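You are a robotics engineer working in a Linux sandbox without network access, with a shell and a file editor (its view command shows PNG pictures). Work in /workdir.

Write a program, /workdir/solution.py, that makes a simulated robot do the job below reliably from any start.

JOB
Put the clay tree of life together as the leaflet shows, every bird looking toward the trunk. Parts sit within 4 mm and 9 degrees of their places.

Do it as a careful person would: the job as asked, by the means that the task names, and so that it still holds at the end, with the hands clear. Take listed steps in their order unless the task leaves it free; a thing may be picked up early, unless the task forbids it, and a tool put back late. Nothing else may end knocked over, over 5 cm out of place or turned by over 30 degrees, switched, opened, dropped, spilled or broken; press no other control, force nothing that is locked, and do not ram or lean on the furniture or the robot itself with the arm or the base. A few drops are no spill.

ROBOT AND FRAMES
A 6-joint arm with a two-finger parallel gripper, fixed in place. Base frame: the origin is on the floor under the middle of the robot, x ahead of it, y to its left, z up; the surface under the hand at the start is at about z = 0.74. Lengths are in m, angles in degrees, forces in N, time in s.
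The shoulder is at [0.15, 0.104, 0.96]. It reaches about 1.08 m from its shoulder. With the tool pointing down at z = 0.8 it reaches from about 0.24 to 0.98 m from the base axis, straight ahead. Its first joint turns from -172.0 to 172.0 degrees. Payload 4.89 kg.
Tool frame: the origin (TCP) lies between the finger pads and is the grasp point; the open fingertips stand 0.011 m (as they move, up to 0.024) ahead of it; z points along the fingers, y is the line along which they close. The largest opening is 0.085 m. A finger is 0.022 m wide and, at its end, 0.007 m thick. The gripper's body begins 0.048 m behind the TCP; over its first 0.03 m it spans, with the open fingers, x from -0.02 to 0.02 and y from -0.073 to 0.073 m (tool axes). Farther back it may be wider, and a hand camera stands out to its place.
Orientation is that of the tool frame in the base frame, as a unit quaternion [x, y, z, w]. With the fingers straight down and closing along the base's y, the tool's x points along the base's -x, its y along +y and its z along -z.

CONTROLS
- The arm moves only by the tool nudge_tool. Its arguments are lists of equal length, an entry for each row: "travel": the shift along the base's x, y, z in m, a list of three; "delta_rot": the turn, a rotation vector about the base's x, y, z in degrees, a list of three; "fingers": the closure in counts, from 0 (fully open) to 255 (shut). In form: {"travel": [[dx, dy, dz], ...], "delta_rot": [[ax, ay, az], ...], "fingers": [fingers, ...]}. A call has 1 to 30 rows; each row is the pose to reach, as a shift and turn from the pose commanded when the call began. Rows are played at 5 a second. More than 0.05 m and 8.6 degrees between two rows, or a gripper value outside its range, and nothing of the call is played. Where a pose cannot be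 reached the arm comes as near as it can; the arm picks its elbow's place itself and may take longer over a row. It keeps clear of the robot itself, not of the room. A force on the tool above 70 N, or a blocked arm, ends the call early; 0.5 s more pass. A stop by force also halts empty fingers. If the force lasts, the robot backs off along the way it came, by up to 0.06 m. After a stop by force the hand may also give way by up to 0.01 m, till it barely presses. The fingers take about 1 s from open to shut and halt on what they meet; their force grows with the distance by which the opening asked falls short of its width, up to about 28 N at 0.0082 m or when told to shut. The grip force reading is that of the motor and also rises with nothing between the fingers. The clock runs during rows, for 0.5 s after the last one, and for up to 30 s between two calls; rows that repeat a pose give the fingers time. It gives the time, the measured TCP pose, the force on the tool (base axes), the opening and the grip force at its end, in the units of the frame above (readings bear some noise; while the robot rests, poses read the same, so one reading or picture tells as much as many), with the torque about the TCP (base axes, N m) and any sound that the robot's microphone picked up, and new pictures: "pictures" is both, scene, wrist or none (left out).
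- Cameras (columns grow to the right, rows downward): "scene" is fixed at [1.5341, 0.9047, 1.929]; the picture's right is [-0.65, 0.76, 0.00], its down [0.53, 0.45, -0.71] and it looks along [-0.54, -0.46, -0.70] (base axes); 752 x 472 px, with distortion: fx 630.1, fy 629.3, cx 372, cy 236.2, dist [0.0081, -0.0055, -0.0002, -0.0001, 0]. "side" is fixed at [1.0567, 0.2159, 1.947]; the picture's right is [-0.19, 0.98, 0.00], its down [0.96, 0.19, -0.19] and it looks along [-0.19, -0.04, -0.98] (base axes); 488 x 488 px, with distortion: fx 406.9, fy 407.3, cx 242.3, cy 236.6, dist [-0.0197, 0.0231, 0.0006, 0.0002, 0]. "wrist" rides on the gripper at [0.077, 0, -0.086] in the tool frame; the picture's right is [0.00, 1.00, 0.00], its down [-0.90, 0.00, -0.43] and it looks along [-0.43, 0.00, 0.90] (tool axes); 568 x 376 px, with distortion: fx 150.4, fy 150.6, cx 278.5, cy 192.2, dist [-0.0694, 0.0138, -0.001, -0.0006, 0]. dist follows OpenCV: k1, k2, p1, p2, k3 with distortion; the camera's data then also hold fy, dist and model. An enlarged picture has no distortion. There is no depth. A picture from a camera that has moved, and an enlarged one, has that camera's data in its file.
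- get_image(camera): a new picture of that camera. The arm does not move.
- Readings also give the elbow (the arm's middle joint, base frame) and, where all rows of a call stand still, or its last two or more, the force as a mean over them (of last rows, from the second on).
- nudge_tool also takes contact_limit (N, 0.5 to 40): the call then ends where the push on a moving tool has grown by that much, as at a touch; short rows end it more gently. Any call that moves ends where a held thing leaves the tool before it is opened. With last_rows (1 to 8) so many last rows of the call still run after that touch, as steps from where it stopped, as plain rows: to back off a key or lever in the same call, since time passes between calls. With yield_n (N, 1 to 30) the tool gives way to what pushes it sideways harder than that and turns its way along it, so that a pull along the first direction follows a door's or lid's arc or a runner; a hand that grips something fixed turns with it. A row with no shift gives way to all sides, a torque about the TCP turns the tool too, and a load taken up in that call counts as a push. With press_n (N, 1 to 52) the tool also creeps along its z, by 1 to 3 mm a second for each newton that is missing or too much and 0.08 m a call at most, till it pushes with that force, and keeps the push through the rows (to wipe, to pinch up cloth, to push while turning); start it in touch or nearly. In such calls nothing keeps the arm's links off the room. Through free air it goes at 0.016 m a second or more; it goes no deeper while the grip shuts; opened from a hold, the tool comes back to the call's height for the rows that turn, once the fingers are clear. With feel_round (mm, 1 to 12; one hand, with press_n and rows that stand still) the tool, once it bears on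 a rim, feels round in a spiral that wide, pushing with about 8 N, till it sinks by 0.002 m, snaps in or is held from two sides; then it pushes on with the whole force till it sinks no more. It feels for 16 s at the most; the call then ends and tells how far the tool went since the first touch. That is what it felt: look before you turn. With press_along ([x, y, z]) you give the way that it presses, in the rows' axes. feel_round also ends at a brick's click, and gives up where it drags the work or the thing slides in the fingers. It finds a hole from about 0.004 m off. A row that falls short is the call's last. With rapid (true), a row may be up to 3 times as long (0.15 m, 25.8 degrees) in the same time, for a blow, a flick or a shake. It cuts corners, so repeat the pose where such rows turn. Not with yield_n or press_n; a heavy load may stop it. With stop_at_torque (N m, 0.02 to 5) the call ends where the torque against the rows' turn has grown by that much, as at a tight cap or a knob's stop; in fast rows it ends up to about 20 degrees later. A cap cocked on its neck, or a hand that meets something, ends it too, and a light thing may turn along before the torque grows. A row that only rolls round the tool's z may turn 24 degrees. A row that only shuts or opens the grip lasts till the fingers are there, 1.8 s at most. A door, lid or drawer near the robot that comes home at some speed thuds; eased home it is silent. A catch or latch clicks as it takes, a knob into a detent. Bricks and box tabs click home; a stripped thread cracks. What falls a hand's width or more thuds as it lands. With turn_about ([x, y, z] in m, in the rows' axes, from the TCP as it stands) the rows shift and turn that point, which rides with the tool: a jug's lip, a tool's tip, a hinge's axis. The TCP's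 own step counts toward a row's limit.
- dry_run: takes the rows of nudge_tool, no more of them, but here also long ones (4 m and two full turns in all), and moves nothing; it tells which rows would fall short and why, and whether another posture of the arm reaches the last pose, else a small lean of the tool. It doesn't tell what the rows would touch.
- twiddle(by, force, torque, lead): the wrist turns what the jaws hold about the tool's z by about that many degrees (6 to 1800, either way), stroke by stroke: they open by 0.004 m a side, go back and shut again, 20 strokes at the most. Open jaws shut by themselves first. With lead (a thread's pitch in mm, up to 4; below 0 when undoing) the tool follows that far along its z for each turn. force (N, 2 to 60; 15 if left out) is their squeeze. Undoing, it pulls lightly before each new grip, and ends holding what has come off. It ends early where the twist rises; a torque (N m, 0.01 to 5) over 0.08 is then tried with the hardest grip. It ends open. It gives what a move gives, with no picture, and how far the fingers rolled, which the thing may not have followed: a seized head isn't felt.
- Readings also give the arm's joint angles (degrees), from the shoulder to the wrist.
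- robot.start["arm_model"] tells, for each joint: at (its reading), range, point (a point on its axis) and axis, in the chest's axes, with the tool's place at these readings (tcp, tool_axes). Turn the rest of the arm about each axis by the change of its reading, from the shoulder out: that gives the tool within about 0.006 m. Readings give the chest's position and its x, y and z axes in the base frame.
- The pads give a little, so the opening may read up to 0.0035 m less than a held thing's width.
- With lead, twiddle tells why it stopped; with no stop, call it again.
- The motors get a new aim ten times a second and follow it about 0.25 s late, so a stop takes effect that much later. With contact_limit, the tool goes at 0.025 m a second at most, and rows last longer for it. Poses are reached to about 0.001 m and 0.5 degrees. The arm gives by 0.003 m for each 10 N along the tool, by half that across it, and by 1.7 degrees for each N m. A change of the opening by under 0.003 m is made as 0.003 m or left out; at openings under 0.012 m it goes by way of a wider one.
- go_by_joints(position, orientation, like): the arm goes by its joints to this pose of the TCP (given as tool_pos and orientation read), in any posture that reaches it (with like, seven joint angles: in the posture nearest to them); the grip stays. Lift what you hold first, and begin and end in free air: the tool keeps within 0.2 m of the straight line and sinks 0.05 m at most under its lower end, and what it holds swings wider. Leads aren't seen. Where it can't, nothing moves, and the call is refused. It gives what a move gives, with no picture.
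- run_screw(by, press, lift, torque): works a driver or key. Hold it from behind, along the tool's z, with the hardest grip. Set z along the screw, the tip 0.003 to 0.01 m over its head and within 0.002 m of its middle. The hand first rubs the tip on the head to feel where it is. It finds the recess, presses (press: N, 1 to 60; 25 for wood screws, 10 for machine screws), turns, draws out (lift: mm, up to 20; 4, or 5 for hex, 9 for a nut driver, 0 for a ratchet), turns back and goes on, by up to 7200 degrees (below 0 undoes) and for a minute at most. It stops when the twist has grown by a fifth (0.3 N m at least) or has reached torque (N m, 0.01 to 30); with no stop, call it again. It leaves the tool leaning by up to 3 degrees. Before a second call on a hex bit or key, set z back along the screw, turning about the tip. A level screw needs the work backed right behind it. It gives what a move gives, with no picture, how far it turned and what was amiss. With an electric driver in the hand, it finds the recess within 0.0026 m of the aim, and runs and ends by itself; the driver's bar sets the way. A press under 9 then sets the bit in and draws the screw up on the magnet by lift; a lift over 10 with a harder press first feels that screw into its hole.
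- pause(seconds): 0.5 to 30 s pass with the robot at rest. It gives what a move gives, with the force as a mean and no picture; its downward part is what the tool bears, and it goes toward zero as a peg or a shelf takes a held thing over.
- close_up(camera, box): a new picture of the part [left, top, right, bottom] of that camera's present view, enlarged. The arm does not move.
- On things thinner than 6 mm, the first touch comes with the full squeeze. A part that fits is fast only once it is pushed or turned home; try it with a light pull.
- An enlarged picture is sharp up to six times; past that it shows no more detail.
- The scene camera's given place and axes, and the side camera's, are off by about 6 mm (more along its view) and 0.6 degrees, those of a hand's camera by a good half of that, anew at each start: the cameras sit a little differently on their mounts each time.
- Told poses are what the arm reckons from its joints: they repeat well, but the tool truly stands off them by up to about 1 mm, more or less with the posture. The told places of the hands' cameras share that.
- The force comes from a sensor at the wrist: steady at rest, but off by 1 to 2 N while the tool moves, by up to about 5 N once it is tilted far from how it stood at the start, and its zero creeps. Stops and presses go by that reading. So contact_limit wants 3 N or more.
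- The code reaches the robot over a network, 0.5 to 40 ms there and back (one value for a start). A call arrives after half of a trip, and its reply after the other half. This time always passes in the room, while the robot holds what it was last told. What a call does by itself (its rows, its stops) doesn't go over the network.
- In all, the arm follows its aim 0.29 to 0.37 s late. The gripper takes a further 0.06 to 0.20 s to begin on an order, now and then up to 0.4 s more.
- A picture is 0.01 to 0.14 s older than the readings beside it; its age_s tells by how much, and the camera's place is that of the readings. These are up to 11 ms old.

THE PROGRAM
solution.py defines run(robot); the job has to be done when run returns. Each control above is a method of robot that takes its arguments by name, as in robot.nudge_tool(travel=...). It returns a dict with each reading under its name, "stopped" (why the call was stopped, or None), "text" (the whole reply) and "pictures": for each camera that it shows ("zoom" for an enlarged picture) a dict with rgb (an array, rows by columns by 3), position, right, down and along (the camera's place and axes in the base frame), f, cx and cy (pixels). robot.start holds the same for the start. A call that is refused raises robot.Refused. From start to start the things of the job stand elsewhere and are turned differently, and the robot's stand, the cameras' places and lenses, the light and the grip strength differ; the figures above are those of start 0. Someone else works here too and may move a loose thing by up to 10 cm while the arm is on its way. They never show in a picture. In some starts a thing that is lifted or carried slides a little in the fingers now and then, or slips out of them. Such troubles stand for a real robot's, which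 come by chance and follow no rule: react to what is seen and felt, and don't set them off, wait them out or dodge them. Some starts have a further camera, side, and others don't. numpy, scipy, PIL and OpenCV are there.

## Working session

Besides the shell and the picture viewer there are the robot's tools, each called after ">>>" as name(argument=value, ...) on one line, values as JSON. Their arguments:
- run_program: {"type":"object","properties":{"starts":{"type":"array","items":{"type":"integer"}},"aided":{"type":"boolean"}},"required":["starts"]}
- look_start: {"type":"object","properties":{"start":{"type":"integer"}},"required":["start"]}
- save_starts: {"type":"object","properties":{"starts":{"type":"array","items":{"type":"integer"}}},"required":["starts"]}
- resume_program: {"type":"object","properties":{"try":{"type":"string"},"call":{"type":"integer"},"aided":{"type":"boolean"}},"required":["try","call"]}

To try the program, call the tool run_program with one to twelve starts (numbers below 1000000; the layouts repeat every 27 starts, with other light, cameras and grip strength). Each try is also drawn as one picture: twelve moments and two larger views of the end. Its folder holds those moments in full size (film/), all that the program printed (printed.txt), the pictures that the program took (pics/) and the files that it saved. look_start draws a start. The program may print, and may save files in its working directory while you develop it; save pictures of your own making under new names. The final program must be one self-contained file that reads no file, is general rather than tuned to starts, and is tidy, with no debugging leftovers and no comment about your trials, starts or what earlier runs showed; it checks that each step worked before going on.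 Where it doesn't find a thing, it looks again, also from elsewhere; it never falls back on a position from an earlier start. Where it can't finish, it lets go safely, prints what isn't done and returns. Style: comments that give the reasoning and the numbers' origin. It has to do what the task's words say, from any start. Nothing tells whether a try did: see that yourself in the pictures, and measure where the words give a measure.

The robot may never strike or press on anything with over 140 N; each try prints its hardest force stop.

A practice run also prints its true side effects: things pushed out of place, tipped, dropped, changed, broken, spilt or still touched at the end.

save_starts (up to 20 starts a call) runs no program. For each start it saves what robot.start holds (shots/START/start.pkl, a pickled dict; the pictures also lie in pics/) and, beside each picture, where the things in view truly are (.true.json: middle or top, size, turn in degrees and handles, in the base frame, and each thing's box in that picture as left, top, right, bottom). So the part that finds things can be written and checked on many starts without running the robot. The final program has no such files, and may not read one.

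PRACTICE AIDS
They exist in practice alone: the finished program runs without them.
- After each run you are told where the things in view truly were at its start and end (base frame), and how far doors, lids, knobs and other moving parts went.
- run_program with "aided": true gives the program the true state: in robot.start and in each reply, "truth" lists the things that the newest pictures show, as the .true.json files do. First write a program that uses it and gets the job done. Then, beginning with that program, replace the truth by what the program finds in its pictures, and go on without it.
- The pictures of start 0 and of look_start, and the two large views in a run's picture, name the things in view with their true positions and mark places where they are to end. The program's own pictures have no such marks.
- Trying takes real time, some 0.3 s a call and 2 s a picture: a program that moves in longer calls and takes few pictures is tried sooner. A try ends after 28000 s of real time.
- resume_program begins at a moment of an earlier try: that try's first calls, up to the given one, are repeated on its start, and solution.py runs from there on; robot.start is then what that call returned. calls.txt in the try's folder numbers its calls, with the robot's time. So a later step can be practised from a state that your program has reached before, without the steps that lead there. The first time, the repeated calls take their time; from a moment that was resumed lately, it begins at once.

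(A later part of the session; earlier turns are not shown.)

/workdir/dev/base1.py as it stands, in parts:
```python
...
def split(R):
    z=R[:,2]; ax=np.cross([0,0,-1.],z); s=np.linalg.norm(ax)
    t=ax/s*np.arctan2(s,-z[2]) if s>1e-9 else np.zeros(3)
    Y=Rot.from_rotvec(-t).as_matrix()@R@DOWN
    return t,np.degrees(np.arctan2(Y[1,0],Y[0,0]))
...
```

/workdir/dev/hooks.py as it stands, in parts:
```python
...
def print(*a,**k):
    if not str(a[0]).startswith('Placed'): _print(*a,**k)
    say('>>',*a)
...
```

>>> run_program(starts=[25,26,201,202,203,204,205,206,207,208,209,211])

```text
start 25: the program ran to its end; ended at 957 s after 462 calls; force stops 0; side effects: none; picture: runs/037_start25/film.png
truly, at the start (base frame, m): tree foot middle [0.628, 0.125, 0.781], turned 90.0 degrees; short trunk piece middle [0.744, -0.091, 0.783], turned 90.0 degrees; long bough middle [0.546, -0.13, 0.775], turned 90.0 degrees; clay flower middle [0.599, -0.043, 0.774], turned 1.0 degrees; clay bird middle [0.858, -0.043, 0.748], turned -110.0 degrees; candle cup middle [0.827, 0.047, 0.767], turned -175.0 degrees; short candle middle [0.753, 0.08, 0.785], turned 90.0 degrees; clay flower middle [0.783, -0.166, 0.774], turned -29.0 degrees; clay bird middle [0.676, -0.175, 0.772], turned -9.0 degrees; candle cup middle [0.62, 0.24, 0.767], turned -98.0 degrees; short candle middle [0.753, 0.17, 0.785], turned 90.0 degrees; tall trunk piece middle [0.74, -0.015, 0.791], turned 162.0 degrees; short bough middle [0.546, 0.35, 0.775], turned 90.0 degrees; clay flower middle [0.548, 0.509, 0.774], turned 85.0 degrees; clay bird middle [0.62, 0.015, 0.772], turned -176.0 degrees; clay flower middle [0.791, 0.263, 0.774], turned -160.0 degrees
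truly, at the end (base frame, m): tree foot middle [0.628, 0.125, 0.781], turned 90.0 degrees; short trunk piece middle [0.628, 0.125, 0.825], turned 90.0 degrees; long bough middle [0.628, 0.125, 0.862], turned 90.0 degrees; clay flower middle [0.628, 0.173, 0.885], turned -90.0 degrees; clay bird middle [0.628, 0.217, 0.883], turned -89.0 degrees; candle cup middle [0.628, 0.26, 0.878], turned 95.0 degrees; short candle middle [0.628, -0.01, 0.911], turned 105.0 degrees; clay flower middle [0.628, 0.077, 0.885], turned 90.0 degrees; clay bird middle [0.628, 0.033, 0.883], turned 90.0 degrees; candle cup middle [0.628, -0.01, 0.878], turned -15.0 degrees; short candle middle [0.628, 0.26, 0.911], turned 131.0 degrees; tall trunk piece middle [0.628, 0.125, 0.908], turned 90.0 degrees; short bough middle [0.628, 0.125, 0.954], turned 90.0 degrees; clay flower middle [0.628, 0.172, 0.977], turned -90.0 degrees; clay bird middle [0.628, 0.215, 0.975], turned -90.0 degrees; clay flower middle [0.628, 0.08, 0.977], turned -90.0 degrees
Placed the short trunk.
Placed the long bough.
Placed the pink flower.
Placed the pink flower.
Placed the blue bird.
Placed the blue bird.
Placed the cup.
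Placed the cup.
Placed the tall trunk.
Placed the short bough.
Placed the orange flower.
Placed the orange flower.
Placed the white bird.
Placed the white bird.
Placed the sun.
Placed the candle.
Placed the candle.
The tree is complete.

start 26: the program ran to its end; ended at 880 s after 455 calls; force stops 0; side effects: none; picture: runs/037_start26/film.png
truly, at the start (base frame, m): tree foot middle [0.628, 0.325, 0.781], turned 90.0 degrees; short trunk piece middle [0.605, 0.114, 0.783], turned 35.0 degrees; long bough middle [0.546, 0.07, 0.775], turned 90.0 degrees; clay flower middle [0.778, 0.127, 0.774], turned -30.0 degrees; clay bird middle [0.821, 0.269, 0.772], turned -71.0 degrees; candle cup middle [0.764, 0.177, 0.767], turned -137.0 degrees; short candle middle [0.753, 0.28, 0.785], turned 90.0 degrees; clay flower middle [0.768, 0.059, 0.774], turned -114.0 degrees; clay bird middle [0.616, 0.051, 0.772], turned -26.0 degrees; candle cup middle [0.788, 0.556, 0.767], turned 148.0 degrees; short candle middle [0.753, 0.37, 0.785], turned 90.0 degrees; tall trunk piece middle [0.697, 0.586, 0.791], turned -89.0 degrees; short bough middle [0.544, 0.594, 0.775], turned -5.0 degrees; clay flower middle [0.658, 0.191, 0.774], turned -129.0 degrees; clay bird middle [0.735, 0.447, 0.772], turned 116.0 degrees; clay flower middle [0.519, 0.381, 0.774], turned -144.0 degrees
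truly, at the end (base frame, m): tree foot middle [0.628, 0.325, 0.781], turned 90.0 degrees; short trunk piece middle [0.628, 0.325, 0.825], turned 90.0 degrees; long bough middle [0.628, 0.326, 0.862], turned 90.0 degrees; clay flower middle [0.627, 0.374, 0.885], turned -90.0 degrees; clay bird middle [0.627, 0.418, 0.883], turned -89.0 degrees; candle cup middle [0.629, 0.19, 0.878], turned -73.0 degrees; short candle middle [0.629, 0.19, 0.911], turned 180.0 degrees; clay flower middle [0.629, 0.278, 0.885], turned -90.0 degrees; clay bird middle [0.629, 0.234, 0.883], turned 90.0 degrees; candle cup middle [0.627, 0.461, 0.878], turned 57.0 degrees; short candle middle [0.627, 0.461, 0.911], turned 134.0 degrees; tall trunk piece middle [0.628, 0.326, 0.908], turned -90.0 degrees; short bough middle [0.628, 0.326, 0.954], turned -90.0 degrees; clay flower middle [0.628, 0.372, 0.977], turned 90.0 degrees; clay bird middle [0.628, 0.416, 0.975], turned -90.0 degrees; clay flower middle [0.627, 0.28, 0.977], turned -91.0 degrees
Looking again: the short trunk is no longer where it was.
Placed the short trunk.
Placed the long bough.
Placed the pink flower.
Placed the pink flower.
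Placed the blue bird.
Placed the blue bird.
Placed the cup.
Placed the cup.
Placed the tall trunk.
Placed the short bough.
Placed the orange flower.
Placed the orange flower.
Placed the white bird.
Placed the white bird.
Placed the sun.
Placed the candle.
Placed the candle.
The tree is complete.

start 201: the program ran to its end; ended at 1112 s after 515 calls; force stops 0; side effects: none; picture: runs/037_start201/film.png
truly, at the start (base frame, m): tree foot middle [0.737, 0.267, 0.781], turned 90.0 degrees; short trunk piece middle [0.917, 0.33, 0.783], turned 27.0 degrees; long bough middle [0.654, 0.012, 0.775], turned 90.0 degrees; clay flower middle [0.711, 0.019, 0.774], turned -87.0 degrees; clay bird middle [0.803, 0.026, 0.772], turned -74.0 degrees; candle cup middle [0.898, 0.136, 0.767], turned 117.0 degrees; short candle middle [0.862, 0.221, 0.785], turned 90.0 degrees; clay flower middle [0.791, -0.107, 0.774], turned -90.0 degrees; clay bird middle [0.851, -0.027, 0.772], turned 132.0 degrees; candle cup middle [0.848, 0.562, 0.767], turned -106.0 degrees; short candle middle [0.862, 0.311, 0.785], turned 90.0 degrees; tall trunk piece middle [0.874, 0.503, 0.791], turned -41.0 degrees; short bough middle [0.645, 0.577, 0.775], turned -143.0 degrees; clay flower middle [0.833, 0.634, 0.774], turned -105.0 degrees; clay bird middle [0.881, 0.396, 0.772], turned -120.0 degrees; clay flower middle [0.797, 0.542, 0.774], turned -170.0 degrees
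truly, at the end (base frame, m): tree foot middle [0.737, 0.267, 0.781], turned 90.0 degrees; short trunk piece middle [0.737, 0.267, 0.825], turned 90.0 degrees; long bough middle [0.737, 0.266, 0.862], turned 90.0 degrees; clay flower middle [0.737, 0.218, 0.885], turned -90.0 degrees; clay bird middle [0.736, 0.359, 0.883], turned -90.0 degrees; candle cup middle [0.737, 0.131, 0.878], turned 172.0 degrees; short candle middle [0.737, 0.131, 0.911], turned 104.0 degrees; clay flower middle [0.737, 0.315, 0.885], turned -90.0 degrees; clay bird middle [0.737, 0.174, 0.883], turned 90.0 degrees; candle cup middle [0.736, 0.401, 0.878], turned -27.0 degrees; short candle middle [0.736, 0.402, 0.911], turned 100.0 degrees; tall trunk piece middle [0.736, 0.267, 0.908], turned -90.0 degrees; short bough middle [0.737, 0.267, 0.954], turned -90.0 degrees; clay flower middle [0.737, 0.313, 0.977], turned 90.0 degrees; clay bird middle [0.737, 0.357, 0.975], turned -90.0 degrees; clay flower middle [0.737, 0.221, 0.977], turned -90.0 degrees
Looking again: the short trunk is no longer where it was.
Placed the short trunk.
Placed the long bough.
Placed the pink flower.
Placed the pink flower.
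Placed the blue bird.
Placed the blue bird.
Placed the cup.
Placed the cup.
Placed the tall trunk.
Placed the short bough.
Placed the orange flower.
Placed the orange flower.
Placed the white bird.
Placed the white bird.
Placed the sun.
Placed the candle.
Placed the candle.
The tree is complete.

start 202: the program ran to its end; ended at 880 s after 437 calls; force stops 0; side effects: none; picture: runs/037_start202/film.png
truly, at the start (base frame, m): tree foot middle [0.628, 0.225, 0.781], turned 90.0 degrees; short trunk piece middle [0.653, 0.051, 0.783], turned -113.0 degrees; long bough middle [0.546, -0.03, 0.775], turned 90.0 degrees; clay flower middle [0.798, 0.01, 0.774], turned 0.0 degrees; clay bird middle [0.847, 0.158, 0.76], turned 74.0 degrees; candle cup middle [0.774, 0.112, 0.767], turned 66.0 degrees; short candle middle [0.753, 0.18, 0.785], turned 90.0 degrees; clay flower middle [0.66, -0.131, 0.774], turned -41.0 degrees; clay bird middle [0.747, -0.059, 0.772], turned -126.0 degrees; candle cup middle [0.831, 0.241, 0.767], turned 25.0 degrees; short candle middle [0.753, 0.27, 0.785], turned 90.0 degrees; tall trunk piece middle [0.527, 0.398, 0.791], turned 97.0 degrees; short bough middle [0.654, 0.667, 0.768], turned 10.0 degrees; clay flower middle [0.783, 0.366, 0.774], turned 73.0 degrees; clay bird middle [0.588, 0.42, 0.772], turned 175.0 degrees; clay flower middle [0.685, 0.515, 0.774], turned 167.0 degrees
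truly, at the end (base frame, m): tree foot middle [0.628, 0.225, 0.781], turned 90.0 degrees; short trunk piece middle [0.628, 0.225, 0.825], turned -90.0 degrees; long bough middle [0.628, 0.225, 0.862], turned 90.0 degrees; clay flower middle [0.629, 0.177, 0.885], turned 90.0 degrees; clay bird middle [0.628, 0.317, 0.883], turned -90.0 degrees; candle cup middle [0.629, 0.09, 0.878], turned 117.0 degrees; short candle middle [0.629, 0.089, 0.911], turned 104.0 degrees; clay flower middle [0.628, 0.273, 0.885], turned -90.0 degrees; clay bird middle [0.628, 0.133, 0.883], turned 90.0 degrees; candle cup middle [0.628, 0.36, 0.878], turned -67.0 degrees; short candle middle [0.628, 0.36, 0.911], turned 121.0 degrees; tall trunk piece middle [0.629, 0.225, 0.908], turned 90.0 degrees; short bough middle [0.629, 0.225, 0.954], turned 89.0 degrees; clay flower middle [0.628, 0.179, 0.977], turned 89.0 degrees; clay bird middle [0.629, 0.316, 0.975], turned -90.0 degrees; clay flower middle [0.629, 0.271, 0.977], turned 89.0 degrees
Placed the short trunk.
Placed the long bough.
Placed the pink flower.
Placed the pink flower.
Placed the blue bird.
Placed the blue bird.
Placed the cup.
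Placed the cup.
Placed the tall trunk.
Placed the short bough.
Placed the orange flower.
Placed the orange flower.
Placed the white bird.
Placed the white bird.
Placed the sun.
Placed the candle.
Placed the candle.
The tree is complete.

start 203: the program ran to its end; ended at 806 s after 409 calls; force stops 0; side effects: none; picture: runs/037_start203/film.png
truly, at the start (base frame, m): tree foot middle [0.636, 0.218, 0.781], turned 89.0 degrees; short trunk piece middle [0.783, 0.355, 0.783], turned 29.0 degrees; long bough middle [0.547, -0.035, 0.775], turned 89.0 degrees; clay flower middle [0.706, 0.079, 0.774], turned -25.0 degrees; clay bird middle [0.814, 0.245, 0.772], turned 132.0 degrees; candle cup middle [0.764, 0.422, 0.767], turned -65.0 degrees; short candle middle [0.759, 0.17, 0.785], turned 89.0 degrees; clay flower middle [0.758, -0.109, 0.774], turned 56.0 degrees; clay bird middle [0.624, -0.058, 0.772], turned -144.0 degrees; candle cup middle [0.736, 0.029, 0.767], turned 132.0 degrees; short candle middle [0.762, 0.26, 0.785], turned 89.0 degrees; tall trunk piece middle [0.77, 0.508, 0.791], turned 153.0 degrees; short bough middle [0.551, 0.557, 0.775], turned 42.0 degrees; clay flower middle [0.714, 0.334, 0.774], turned 19.0 degrees; clay bird middle [0.818, 0.167, 0.772], turned -134.0 degrees; clay flower middle [0.623, 0.39, 0.774], turned -115.0 degrees
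truly, at the end (base frame, m): tree foot middle [0.636, 0.218, 0.781], turned 89.0 degrees; short trunk piece middle [0.635, 0.218, 0.825], turned 88.0 degrees; long bough middle [0.635, 0.217, 0.862], turned 88.0 degrees; clay flower middle [0.636, 0.265, 0.885], turned 89.0 degrees; clay bird middle [0.632, 0.125, 0.883], turned 89.0 degrees; candle cup middle [0.639, 0.353, 0.878], turned -171.0 degrees; short candle middle [0.631, 0.082, 0.911], turned 100.0 degrees; clay flower middle [0.634, 0.169, 0.885], turned 88.0 degrees; clay bird middle [0.638, 0.31, 0.883], turned -91.0 degrees; candle cup middle [0.631, 0.082, 0.878], turned -178.0 degrees; short candle middle [0.639, 0.353, 0.911], turned 116.0 degrees; tall trunk piece middle [0.635, 0.218, 0.908], turned 88.0 degrees; short bough middle [0.635, 0.218, 0.954], turned 88.0 degrees; clay flower middle [0.634, 0.172, 0.977], turned 88.0 degrees; clay bird middle [0.632, 0.127, 0.975], turned 89.0 degrees; clay flower middle [0.636, 0.263, 0.977], turned 88.0 degrees
Looking again: the short trunk is no longer where it was.
Placed the short trunk.
Placed the long bough.
Placed the pink flower.
Placed the pink flower.
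Placed the blue bird.
Placed the blue bird.
Placed the cup.
Placed the cup.
Placed the tall trunk.
Placed the short bough.
Placed the orange flower.
Placed the orange flower.
Placed the white bird.
Placed the white bird.
Placed the sun.
Placed the candle.
Placed the candle.
The tree is complete.

start 204: the program ran to its end; ended at 758 s after 391 calls; force stops 0; side effects: none; picture: runs/037_start204/film.png
truly, at the start (base frame, m): tree foot middle [0.64, 0.269, 0.781], turned 89.0 degrees; short trunk piece middle [0.704, 0.072, 0.783], turned -111.0 degrees; long bough middle [0.552, 0.016, 0.775], turned 89.0 degrees; clay flower middle [0.814, 0.055, 0.774], turned 2.0 degrees; clay bird middle [0.518, 0.243, 0.772], turned -92.0 degrees; candle cup middle [0.601, 0.085, 0.767], turned 91.0 degrees; short candle middle [0.764, 0.221, 0.785], turned 89.0 degrees; clay flower middle [0.672, -0.032, 0.774], turned 78.0 degrees; clay bird middle [0.67, -0.096, 0.772], turned 72.0 degrees; candle cup middle [0.799, 0.48, 0.767], turned 146.0 degrees; short candle middle [0.766, 0.311, 0.785], turned 89.0 degrees; tall trunk piece middle [0.563, 0.649, 0.791], turned -70.0 degrees; short bough middle [0.564, 0.496, 0.775], turned 89.0 degrees; clay flower middle [0.824, 0.267, 0.774], turned 45.0 degrees; clay bird middle [0.72, 0.385, 0.772], turned 55.0 degrees; clay flower middle [0.783, 0.386, 0.774], turned -157.0 degrees
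truly, at the end (base frame, m): tree foot middle [0.64, 0.269, 0.781], turned 89.0 degrees; short trunk piece middle [0.64, 0.269, 0.825], turned -92.0 degrees; long bough middle [0.64, 0.269, 0.862], turned 88.0 degrees; clay flower middle [0.638, 0.221, 0.885], turned 88.0 degrees; clay bird middle [0.643, 0.361, 0.883], turned -92.0 degrees; candle cup middle [0.635, 0.134, 0.878], turned 169.0 degrees; short candle middle [0.635, 0.134, 0.911], turned 161.0 degrees; clay flower middle [0.642, 0.317, 0.885], turned 88.0 degrees; clay bird middle [0.637, 0.177, 0.883], turned 88.0 degrees; candle cup middle [0.645, 0.404, 0.878], turned 39.0 degrees; short candle middle [0.645, 0.404, 0.911], turned 116.0 degrees; tall trunk piece middle [0.64, 0.269, 0.908], turned -92.0 degrees; short bough middle [0.64, 0.269, 0.954], turned 88.0 degrees; clay flower middle [0.641, 0.315, 0.977], turned -92.0 degrees; clay bird middle [0.643, 0.359, 0.975], turned -92.0 degrees; clay flower middle [0.638, 0.223, 0.977], turned -92.0 degrees
Placed the short trunk.
Placed the long bough.
Placed the pink flower.
Placed the pink flower.
Placed the blue bird.
Placed the blue bird.
Placed the cup.
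Placed the cup.
Placed the tall trunk.
Placed the short bough.
Placed the orange flower.
Placed the orange flower.
Placed the white bird.
Placed the white bird.
Placed the sun.
Placed the candle.
Placed the candle.
The tree is complete.

start 205: the program ran to its end; ended at 775 s after 396 calls; force stops 0; side effects: none; picture: runs/037_start205/film.png
truly, at the start (base frame, m): tree foot middle [0.685, 0.217, 0.781], turned 90.0 degrees; short trunk piece middle [0.794, 0.081, 0.783], turned -75.0 degrees; long bough middle [0.602, -0.037, 0.775], turned 90.0 degrees; clay flower middle [0.695, -0.019, 0.774], turned 24.0 degrees; clay bird middle [0.799, 0.005, 0.772], turned -114.0 degrees; candle cup middle [0.858, 0.072, 0.767], turned 47.0 degrees; short candle middle [0.81, 0.172, 0.785], turned 90.0 degrees; clay flower middle [0.8, -0.089, 0.774], turned -72.0 degrees; clay bird middle [0.754, -0.132, 0.772], turned 95.0 degrees; candle cup middle [0.607, 0.331, 0.767], turned 52.0 degrees; short candle middle [0.81, 0.262, 0.785], turned 90.0 degrees; tall trunk piece middle [0.869, 0.269, 0.791], turned 26.0 degrees; short bough middle [0.589, 0.546, 0.775], turned 79.0 degrees; clay flower middle [0.843, 0.474, 0.774], turned -129.0 degrees; clay bird middle [0.682, 0.365, 0.772], turned -81.0 degrees; clay flower middle [0.661, 0.43, 0.774], turned -52.0 degrees
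truly, at the end (base frame, m): tree foot middle [0.685, 0.217, 0.781], turned 90.0 degrees; short trunk piece middle [0.685, 0.217, 0.825], turned -90.0 degrees; long bough middle [0.685, 0.217, 0.862], turned 90.0 degrees; clay flower middle [0.685, 0.169, 0.885], turned 90.0 degrees; clay bird middle [0.685, 0.309, 0.883], turned -90.0 degrees; candle cup middle [0.685, 0.082, 0.878], turned 123.0 degrees; short candle middle [0.685, 0.082, 0.911], turned 105.0 degrees; clay flower middle [0.685, 0.265, 0.885], turned -90.0 degrees; clay bird middle [0.685, 0.125, 0.883], turned 90.0 degrees; candle cup middle [0.686, 0.352, 0.878], turned -27.0 degrees; short candle middle [0.686, 0.353, 0.911], turned 120.0 degrees; tall trunk piece middle [0.685, 0.217, 0.908], turned 90.0 degrees; short bough middle [0.685, 0.218, 0.954], turned 90.0 degrees; clay flower middle [0.685, 0.264, 0.977], turned 90.0 degrees; clay bird middle [0.685, 0.127, 0.975], turned 90.0 degrees; clay flower middle [0.685, 0.172, 0.977], turned 90.0 degrees
Placed the short trunk.
Placed the long bough.
Placed the pink flower.
Placed the pink flower.
Placed the blue bird.
Placed the blue bird.
Placed the cup.
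Placed the cup.
Placed the tall trunk.
Placed the short bough.
Placed the orange flower.
Placed the orange flower.
Placed the white bird.
Placed the white bird.
Placed the sun.
Placed the candle.
Placed the candle.
The tree is complete.

start 206: the program ran to its end; ended at 1231 s after 590 calls; force stops 0; side effects: none; picture: runs/037_start206/film.png
truly, at the start (base frame, m): tree foot middle [0.628, 0.325, 0.781], turned 90.0 degrees; short trunk piece middle [0.817, 0.445, 0.783], turned 168.0 degrees; long bough middle [0.546, 0.07, 0.775], turned 90.0 degrees; clay flower middle [0.62, 0.181, 0.774], turned -120.0 degrees; clay bird middle [0.803, 0.037, 0.772], turned 12.0 degrees; candle cup middle [0.606, 0.063, 0.767], turned -151.0 degrees; short candle middle [0.753, 0.28, 0.785], turned 90.0 degrees; clay flower middle [0.652, 0.015, 0.774], turned 98.0 degrees; clay bird middle [0.623, -0.034, 0.772], turned 162.0 degrees; candle cup middle [0.756, 0.099, 0.767], turned -85.0 degrees; short candle middle [0.753, 0.37, 0.785], turned 90.0 degrees; tall trunk piece middle [0.771, 0.191, 0.791], turned -59.0 degrees; short bough middle [0.66, 0.562, 0.775], turned -102.0 degrees; clay flower middle [0.579, 0.679, 0.774], turned -177.0 degrees; clay bird middle [0.743, 0.467, 0.772], turned -111.0 degrees; clay flower middle [0.763, 0.601, 0.774], turned 76.0 degrees
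truly, at the end (base frame, m): tree foot middle [0.628, 0.325, 0.781], turned 90.0 degrees; short trunk piece middle [0.628, 0.325, 0.825], turned 90.0 degrees; long bough middle [0.628, 0.325, 0.862], turned 91.0 degrees; clay flower middle [0.628, 0.277, 0.885], turned -90.0 degrees; clay bird middle [0.629, 0.233, 0.883], turned 91.0 degrees; candle cup middle [0.629, 0.19, 0.878], turned -67.0 degrees; short candle middle [0.629, 0.189, 0.911], turned -179.0 degrees; clay flower middle [0.627, 0.373, 0.885], turned 90.0 degrees; clay bird middle [0.627, 0.417, 0.883], turned -89.0 degrees; candle cup middle [0.626, 0.46, 0.878], turned -72.0 degrees; short candle middle [0.627, 0.46, 0.911], turned 135.0 degrees; tall trunk piece middle [0.628, 0.325, 0.908], turned -90.0 degrees; short bough middle [0.628, 0.325, 0.954], turned -89.0 degrees; clay flower middle [0.627, 0.371, 0.977], turned 91.0 degrees; clay bird middle [0.626, 0.415, 0.975], turned -89.0 degrees; clay flower middle [0.629, 0.279, 0.977], turned 91.0 degrees
Looking again: a move was stopped: stopped in row 8: the held thing left the tool; the commanded pose is now the measured one.
Placed the short trunk.
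Looking again: a move was stopped: stopped in row 11: the held thing left the tool; the commanded pose is now the measured one.
Placed the long bough.
Placed the pink flower.
Placed the pink flower.
Placed the blue bird.
Placed the blue bird.
Placed the cup.
Placed the cup.
Placed the tall trunk.
Placed the short bough.
Placed the orange flower.
Placed the orange flower.
Placed the white bird.
Placed the white bird.
Placed the sun.
Placed the candle.
Placed the candle.
The tree is complete.

start 207: the program ran to its end; ended at 823 s after 412 calls; force stops 0; side effects: none; picture: runs/037_start207/film.png
truly, at the start (base frame, m): tree foot middle [0.628, 0.275, 0.781], turned 90.0 degrees; short trunk piece middle [0.818, 0.415, 0.783], turned -166.0 degrees; long bough middle [0.506, -0.071, 0.775], turned 9.0 degrees; clay flower middle [0.537, 0.118, 0.774], turned 87.0 degrees; clay bird middle [0.742, 0.106, 0.772], turned 34.0 degrees; candle cup middle [0.519, 0.021, 0.767], turned -33.0 degrees; short candle middle [0.753, 0.23, 0.785], turned 90.0 degrees; clay flower middle [0.718, -0.096, 0.774], turned -145.0 degrees; clay bird middle [0.692, -0.049, 0.772], turned -167.0 degrees; candle cup middle [0.67, 0.477, 0.767], turned 142.0 degrees; short candle middle [0.753, 0.32, 0.785], turned 90.0 degrees; tall trunk piece middle [0.75, 0.605, 0.791], turned 34.0 degrees; short bough middle [0.546, 0.5, 0.775], turned 90.0 degrees; clay flower middle [0.528, 0.298, 0.774], turned 81.0 degrees; clay bird middle [0.612, 0.637, 0.772], turned 127.0 degrees; clay flower middle [0.679, 0.686, 0.774], turned 80.0 degrees
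truly, at the end (base frame, m): tree foot middle [0.628, 0.275, 0.781], turned 90.0 degrees; short trunk piece middle [0.628, 0.275, 0.825], turned -90.0 degrees; long bough middle [0.628, 0.275, 0.862], turned 90.0 degrees; clay flower middle [0.628, 0.323, 0.885], turned 90.0 degrees; clay bird middle [0.627, 0.182, 0.883], turned 90.0 degrees; candle cup middle [0.627, 0.139, 0.878], turned 69.0 degrees; short candle middle [0.628, 0.139, 0.911], turned 101.0 degrees; clay flower middle [0.628, 0.227, 0.885], turned -90.0 degrees; clay bird middle [0.628, 0.367, 0.883], turned -90.0 degrees; candle cup middle [0.629, 0.41, 0.878], turned 51.0 degrees; short candle middle [0.629, 0.41, 0.911], turned 119.0 degrees; tall trunk piece middle [0.628, 0.275, 0.908], turned 90.0 degrees; short bough middle [0.628, 0.275, 0.954], turned 89.0 degrees; clay flower middle [0.627, 0.228, 0.977], turned 89.0 degrees; clay bird middle [0.627, 0.184, 0.975], turned 89.0 degrees; clay flower middle [0.629, 0.32, 0.977], turned -90.0 degrees
Placed the short trunk.
Placed the long bough.
Placed the pink flower.
Placed the pink flower.
Placed the blue bird.
Placed the blue bird.
Placed the cup.
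Placed the cup.
Placed the tall trunk.
Placed the short bough.
Placed the orange flower.
Placed the orange flower.
Placed the white bird.
Placed the white bird.
Placed the sun.
Placed the candle.
Placed the candle.
The tree is complete.

start 208: the program ran to its end; ended at 941 s after 476 calls; force stops 0; side effects: none; picture: runs/037_start208/film.png
truly, at the start (base frame, m): tree foot middle [0.79, 0.147, 0.781], turned 90.0 degrees; short trunk piece middle [0.861, -0.113, 0.783], turned 17.0 degrees; long bough middle [0.707, -0.107, 0.775], turned 90.0 degrees; clay flower middle [0.964, -0.02, 0.774], turned -23.0 degrees; clay bird middle [0.803, -0.043, 0.772], turned -108.0 degrees; candle cup middle [0.95, 0.258, 0.767], turned -35.0 degrees; short candle middle [0.915, 0.101, 0.785], turned 90.0 degrees; clay flower middle [0.872, -0.226, 0.774], turned -62.0 degrees; clay bird middle [0.828, -0.173, 0.772], turned 110.0 degrees; candle cup middle [0.95, 0.325, 0.767], turned -72.0 degrees; short candle middle [0.916, 0.191, 0.785], turned 90.0 degrees; tall trunk piece middle [0.966, 0.106, 0.791], turned 117.0 degrees; short bough middle [0.71, 0.373, 0.775], turned 90.0 degrees; clay flower middle [0.953, 0.434, 0.774], turned -160.0 degrees; clay bird middle [0.773, 0.335, 0.772], turned -3.0 degrees; clay flower middle [0.695, 0.514, 0.774], turned -4.0 degrees
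truly, at the end (base frame, m): tree foot middle [0.79, 0.147, 0.781], turned 90.0 degrees; short trunk piece middle [0.79, 0.147, 0.825], turned 89.0 degrees; long bough middle [0.79, 0.147, 0.862], turned 89.0 degrees; clay flower middle [0.791, 0.195, 0.885], turned -90.0 degrees; clay bird middle [0.791, 0.239, 0.883], turned -90.0 degrees; candle cup middle [0.789, 0.012, 0.878], turned 34.0 degrees; short candle middle [0.789, 0.011, 0.911], turned 101.0 degrees; clay flower middle [0.79, 0.099, 0.885], turned -91.0 degrees; clay bird middle [0.789, 0.055, 0.883], turned 90.0 degrees; candle cup middle [0.791, 0.282, 0.878], turned -19.0 degrees; short candle middle [0.791, 0.282, 0.911], turned -109.0 degrees; tall trunk piece middle [0.79, 0.147, 0.908], turned 89.0 degrees; short bough middle [0.79, 0.147, 0.954], turned 89.0 degrees; clay flower middle [0.789, 0.101, 0.977], turned -91.0 degrees; clay bird middle [0.79, 0.237, 0.975], turned -91.0 degrees; clay flower middle [0.79, 0.193, 0.977], turned -91.0 degrees
Placed the short trunk.
Placed the long bough.
Placed the pink flower.
Placed the pink flower.
Placed the blue bird.
Placed the blue bird.
Placed the cup.
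Looking again: the cup is no longer where it was.
Placed the cup.
Placed the tall trunk.
Placed the short bough.
Placed the orange flower.
Placed the orange flower.
Placed the white bird.
Placed the white bird.
Placed the sun.
Placed the candle.
Placed the candle.
The tree is complete.

start 209: the program ran to its end; ended at 951 s after 451 calls; force stops 0; side effects: none; picture: runs/037_start209/film.png
truly, at the start (base frame, m): tree foot middle [0.637, 0.232, 0.781], turned 90.0 degrees; short trunk piece middle [0.78, 0.346, 0.783], turned -89.0 degrees; long bough middle [0.556, -0.023, 0.775], turned 90.0 degrees; clay flower middle [0.703, 0.013, 0.774], turned -105.0 degrees; clay bird middle [0.81, 0.018, 0.772], turned 109.0 degrees; candle cup middle [0.789, 0.13, 0.767], turned -163.0 degrees; short candle middle [0.762, 0.188, 0.785], turned 90.0 degrees; clay flower middle [0.678, -0.138, 0.774], turned 153.0 degrees; clay bird middle [0.611, -0.065, 0.772], turned -94.0 degrees; candle cup middle [0.809, 0.08, 0.767], turned -13.0 degrees; short candle middle [0.762, 0.278, 0.785], turned 90.0 degrees; tall trunk piece middle [0.61, 0.124, 0.791], turned -33.0 degrees; short bough middle [0.56, 0.624, 0.775], turned 85.0 degrees; clay flower middle [0.814, 0.435, 0.774], turned 37.0 degrees; clay bird middle [0.63, 0.463, 0.772], turned 73.0 degrees; clay flower middle [0.866, 0.356, 0.754], turned -2.0 degrees
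truly, at the end (base frame, m): tree foot middle [0.637, 0.232, 0.781], turned 90.0 degrees; short trunk piece middle [0.637, 0.232, 0.825], turned -90.0 degrees; long bough middle [0.637, 0.232, 0.862], turned 90.0 degrees; clay flower middle [0.637, 0.185, 0.885], turned -90.0 degrees; clay bird middle [0.637, 0.14, 0.883], turned 90.0 degrees; candle cup middle [0.637, 0.098, 0.878], turned -108.0 degrees; short candle middle [0.637, 0.098, 0.911], turned 104.0 degrees; clay flower middle [0.637, 0.281, 0.885], turned 90.0 degrees; clay bird middle [0.637, 0.325, 0.883], turned -90.0 degrees; candle cup middle [0.636, 0.368, 0.878], turned -114.0 degrees; short candle middle [0.637, 0.368, 0.911], turned 121.0 degrees; tall trunk piece middle [0.637, 0.233, 0.908], turned -90.0 degrees; short bough middle [0.637, 0.233, 0.954], turned 90.0 degrees; clay flower middle [0.637, 0.187, 0.977], turned 90.0 degrees; clay bird middle [0.637, 0.142, 0.975], turned 90.0 degrees; clay flower middle [0.637, 0.279, 0.977], turned -90.0 degrees
Placed the short trunk.
Placed the long bough.
Placed the pink flower.
Placed the pink flower.
Placed the blue bird.
Placed the blue bird.
Placed the cup.
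Placed the cup.
Placed the tall trunk.
Placed the short bough.
Placed the orange flower.
Placed the orange flower.
Placed the white bird.
Placed the white bird.
Placed the sun.
Placed the candle.
Placed the candle.
The tree is complete.

start 211: the program ran to its end; ended at 837 s after 439 calls; force stops 0; side effects: none; picture: runs/037_start211/film.png
truly, at the start (base frame, m): tree foot middle [0.682, 0.232, 0.781], turned 92.0 degrees; short trunk piece middle [0.74, -0.031, 0.783], turned 54.0 degrees; long bough middle [0.606, -0.025, 0.775], turned 92.0 degrees; clay flower middle [0.57, 0.258, 0.774], turned 30.0 degrees; clay bird middle [0.871, 0.015, 0.772], turned -120.0 degrees; candle cup middle [0.878, 0.193, 0.767], turned -84.0 degrees; short candle middle [0.808, 0.19, 0.785], turned 92.0 degrees; clay flower middle [0.787, -0.064, 0.774], turned 94.0 degrees; clay bird middle [0.755, -0.122, 0.772], turned 54.0 degrees; candle cup middle [0.732, 0.416, 0.767], turned -107.0 degrees; short candle middle [0.805, 0.28, 0.785], turned 92.0 degrees; tall trunk piece middle [0.664, 0.386, 0.791], turned -134.0 degrees; short bough middle [0.594, 0.455, 0.775], turned 92.0 degrees; clay flower middle [0.845, 0.343, 0.774], turned -2.0 degrees; clay bird middle [0.83, 0.456, 0.772], turned -18.0 degrees; clay flower middle [0.837, 0.548, 0.774], turned -54.0 degrees
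truly, at the end (base frame, m): tree foot middle [0.682, 0.232, 0.781], turned 92.0 degrees; short trunk piece middle [0.681, 0.232, 0.825], turned 91.0 degrees; long bough middle [0.682, 0.232, 0.862], turned 91.0 degrees; clay flower middle [0.682, 0.184, 0.885], turned 91.0 degrees; clay bird middle [0.68, 0.324, 0.883], turned -89.0 degrees; candle cup middle [0.68, 0.367, 0.878], turned -177.0 degrees; short candle middle [0.684, 0.097, 0.911], turned 105.0 degrees; clay flower middle [0.681, 0.28, 0.885], turned 91.0 degrees; clay bird middle [0.683, 0.14, 0.883], turned 91.0 degrees; candle cup middle [0.684, 0.097, 0.878], turned -45.0 degrees; short candle middle [0.68, 0.367, 0.911], turned 122.0 degrees; tall trunk piece middle [0.681, 0.232, 0.908], turned -89.0 degrees; short bough middle [0.682, 0.232, 0.954], turned 91.0 degrees; clay flower middle [0.681, 0.278, 0.977], turned -89.0 degrees; clay bird middle [0.68, 0.322, 0.975], turned -89.0 degrees; clay flower middle [0.683, 0.186, 0.977], turned -89.0 degrees
Placed the short trunk.
Placed the long bough.
Placed the pink flower.
Placed the pink flower.
Placed the blue bird.
Placed the blue bird.
Placed the cup.
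Placed the cup.
Placed the tall trunk.
Placed the short bough.
Placed the orange flower.
Placed the orange flower.
Placed the white bird.
Placed the white bird.
Placed the sun.
Placed the candle.
Placed the candle.
The tree is complete.
```

```bash
cd /workdir/runs; ls 037_start25 037_start25/film; ls 037_start25/pics | tail -8; ls 037_start25/pics | wc -l; python -c "
from PIL import Image; import glob
for f in sorted(glob.glob('037_start25/film/*'))[-3:]+['037_start25/film.png']: print(f, Image.open(f).size)"; grep -c . 037_start206/calls.txt; grep -n -i -E "thud|left the tool|heard" 037_start*/calls.txt | cut -c1-250
```

```text
037_start25:
calls.txt
film
film.png
pics
printed.txt
solution.py

037_start25/film:
00_0s.png
01_24s.png
02_85s.png
03_122s.png
04_155s.png
05_215s.png
06_303s.png
07_386s.png
08_482s.png
09_596s.png
10_829s.png
11_957s.png
498_zoom.json
498_zoom.png
501_zoom.json
501_zoom.png
504_zoom.json
504_zoom.png
508_zoom.json
508_zoom.png
226
037_start25/film/09_596s.png (640, 400)
037_start25/film/10_829s.png (640, 400)
037_start25/film/11_957s.png (640, 400)
037_start25/film.png (1280, 1000)
590
```

View /workdir/runs/037_start206/film.png

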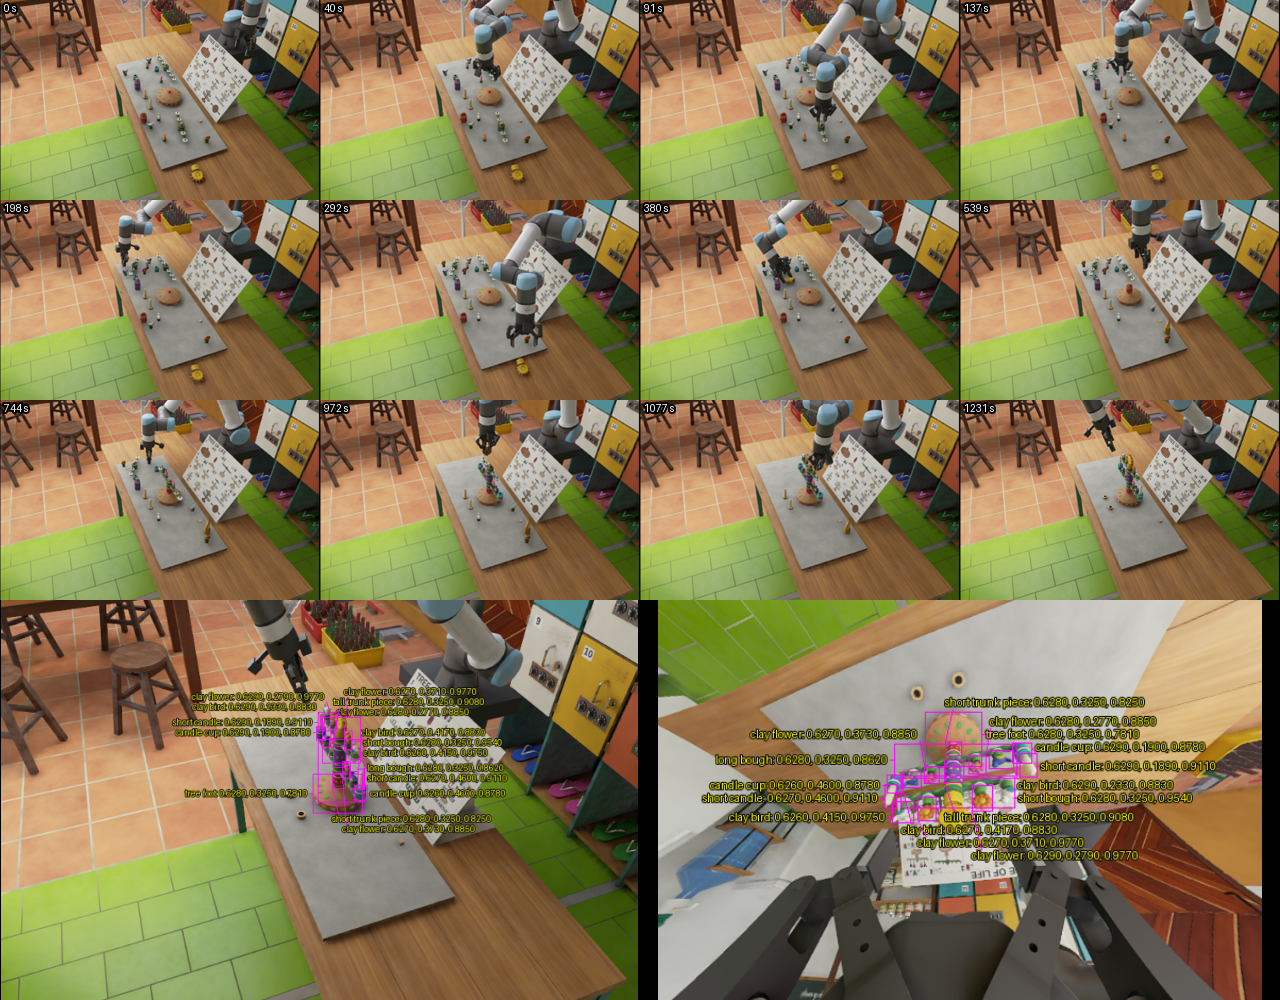

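```bash
cd /workdir/runs; export OMP_NUM_THREADS=1 OPENBLAS_NUM_THREADS=1; cat > /tmp/chk.py <<'E'
import numpy as np, glob, cv2, re
D={
25:"628,125,781,90;628,125,825,90;628,125,862,90;628,173,885,-90;628,217,883,-89;628,260,878,95;628,-10,911,105;628,77,885,90;628,33,883,90;628,-10,878,-15;628,260,911,131;628,125,908,90;628,125,954,90;628,172,977,-90;628,215,975,-90;628,80,977,-90",
26:"628,325,781,90;628,325,825,90;628,326,862,90;627,374,885,-90;627,418,883,-89;629,190,878,-73;629,190,911,180;629,278,885,-90;629,234,883,90;627,461,878,57;627,461,911,134;628,326,908,-90;628,326,954,-90;628,372,977,90;628,416,975,-90;627,280,977,-91",
201:"737,267,781,90;737,267,825,90;737,266,862,90;737,218,885,-90;736,359,883,-90;737,131,878,172;737,131,911,104;737,315,885,-90;737,174,883,90;736,401,878,-27;736,402,911,100;736,267,908,-90;737,267,954,-90;737,313,977,90;737,357,975,-90;737,221,977,-90",
202:"628,225,781,90;628,225,825,-90;628,225,862,90;629,177,885,90;628,317,883,-90;629,90,878,117;629,89,911,104;628,273,885,-90;628,133,883,90;628,360,878,-67;628,360,911,121;629,225,908,90;629,225,954,89;628,179,977,89;629,316,975,-90;629,271,977,89",
203:"636,218,781,89;635,218,825,88;635,217,862,88;636,265,885,89;632,125,883,89;639,353,878,-171;631,82,911,100;634,169,885,88;638,310,883,-91;631,82,878,-178;639,353,911,116;635,218,908,88;635,218,954,88;634,172,977,88;632,127,975,89;636,263,977,88",
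204:"640,269,781,89;640,269,825,-92;640,269,862,88;638,221,885,88;643,361,883,-92;635,134,878,169;635,134,911,161;642,317,885,88;637,177,883,88;645,404,878,39;645,404,911,116;640,269,908,-92;640,269,954,88;641,315,977,-92;643,359,975,-92;638,223,977,-92",
205:"685,217,781,90;685,217,825,-90;685,217,862,90;685,169,885,90;685,309,883,-90;685,82,878,123;685,82,911,105;685,265,885,-90;685,125,883,90;686,352,878,-27;686,353,911,120;685,217,908,90;685,218,954,90;685,264,977,90;685,127,975,90;685,172,977,90",
206:"628,325,781,90;628,325,825,90;628,325,862,91;628,277,885,-90;629,233,883,91;629,190,878,-67;629,189,911,-179;627,373,885,90;627,417,883,-89;626,460,878,-72;627,460,911,135;628,325,908,-90;628,325,954,-89;627,371,977,91;626,415,975,-89;629,279,977,91",
207:"628,275,781,90;628,275,825,-90;628,275,862,90;628,323,885,90;627,182,883,90;627,139,878,69;628,139,911,101;628,227,885,-90;628,367,883,-90;629,410,878,51;629,410,911,119;628,275,908,90;628,275,954,89;627,228,977,89;627,184,975,89;629,320,977,-90",
208:"790,147,781,90;790,147,825,89;790,147,862,89;791,195,885,-90;791,239,883,-90;789,12,878,34;789,11,911,101;790,99,885,-91;789,55,883,90;791,282,878,-19;791,282,911,-109;790,147,908,89;790,147,954,89;789,101,977,-91;790,237,975,-91;790,193,977,-91",
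209:"637,232,781,90;637,232,825,-90;637,232,862,90;637,185,885,-90;637,140,883,90;637,98,878,-108;637,98,911,104;637,281,885,90;637,325,883,-90;636,368,878,-114;637,368,911,121;637,233,908,-90;637,233,954,90;637,187,977,90;637,142,975,90;637,279,977,-90",
211:"682,232,781,92;681,232,825,91;682,232,862,91;682,184,885,91;680,324,883,-89;680,367,878,-177;684,97,911,105;681,280,885,91;683,140,883,91;684,97,878,-45;680,367,911,122;681,232,908,-89;682,232,954,91;681,278,977,-89;680,322,975,-89;683,186,977,-89"}
N=[(0,781,180),(0,825,180),(0,862,180),(48,885,180),(92,883,360),(135,878,0),(135,911,0),(48,885,180),(92,883,360),(135,878,0),(135,911,0),(0,908,180),(0,954,180),(46,977,180),(90,975,360),(46,977,180)]
for s,t in D.items():
    a=np.array([[float(x) for x in r.split(',')] for r in t.split(';')]); f=a[0]; u=np.array([np.cos(np.radians(f[3])),np.sin(np.radians(f[3]))]); E=[];A=[]
    for r,(x,z,sym) in zip(a,N):
        d=r[:2]-f[:2]; sg=np.sign(d@u) or 1
        E.append(np.hypot(np.linalg.norm(d-sg*x*u),r[2]-z))
        if sym: A.append(abs((r[3]-f[3]-180*(sg>0)+sym/2)%sym-sym/2))
    print(s,f'worst {max(E):.1f} mm {max(A):.0f} deg')
ims=[]
for s in D:
    fs=sorted(glob.glob(f'037_start{s}/pics/*_zoom.png'),key=lambda p:int(p.split('/')[-1].split('_')[0]))
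    im=cv2.resize(cv2.imread(fs[-1]),(640,420)); cv2.putText(im,str(s),(4,20),0,0.7,(0,255,255),2); ims.append(im)
cv2.imwrite('/tmp/m.png',np.vstack([np.hstack(ims[i:i+3]) for i in range(0,12,3)]))
E
python /tmp/chk.py; head -3 037_start206/calls.txt | cut -c1-200; cmp 037_start25/solution.py ../solution.py && echo same; tail -4 037_start206/printed.txt
```

```text
25 worst 1.0 mm 1 deg
26 worst 1.4 mm 1 deg
201 worst 1.4 mm 0 deg
202 worst 1.4 mm 1 deg
203 worst 2.8 mm 1 deg
204 worst 2.6 mm 1 deg
205 worst 1.4 mm 0 deg
206 worst 2.0 mm 1 deg
207 worst 1.4 mm 1 deg
208 worst 1.4 mm 1 deg
209 worst 1.4 mm 0 deg
211 worst 2.7 mm 1 deg
1 2.1 s nudge_tool
2 3.5 s dry_run
3 7.0 s nudge_tool
same
Placed the sun.
Placed the candle.
Placed the candle.
The tree is complete.
```

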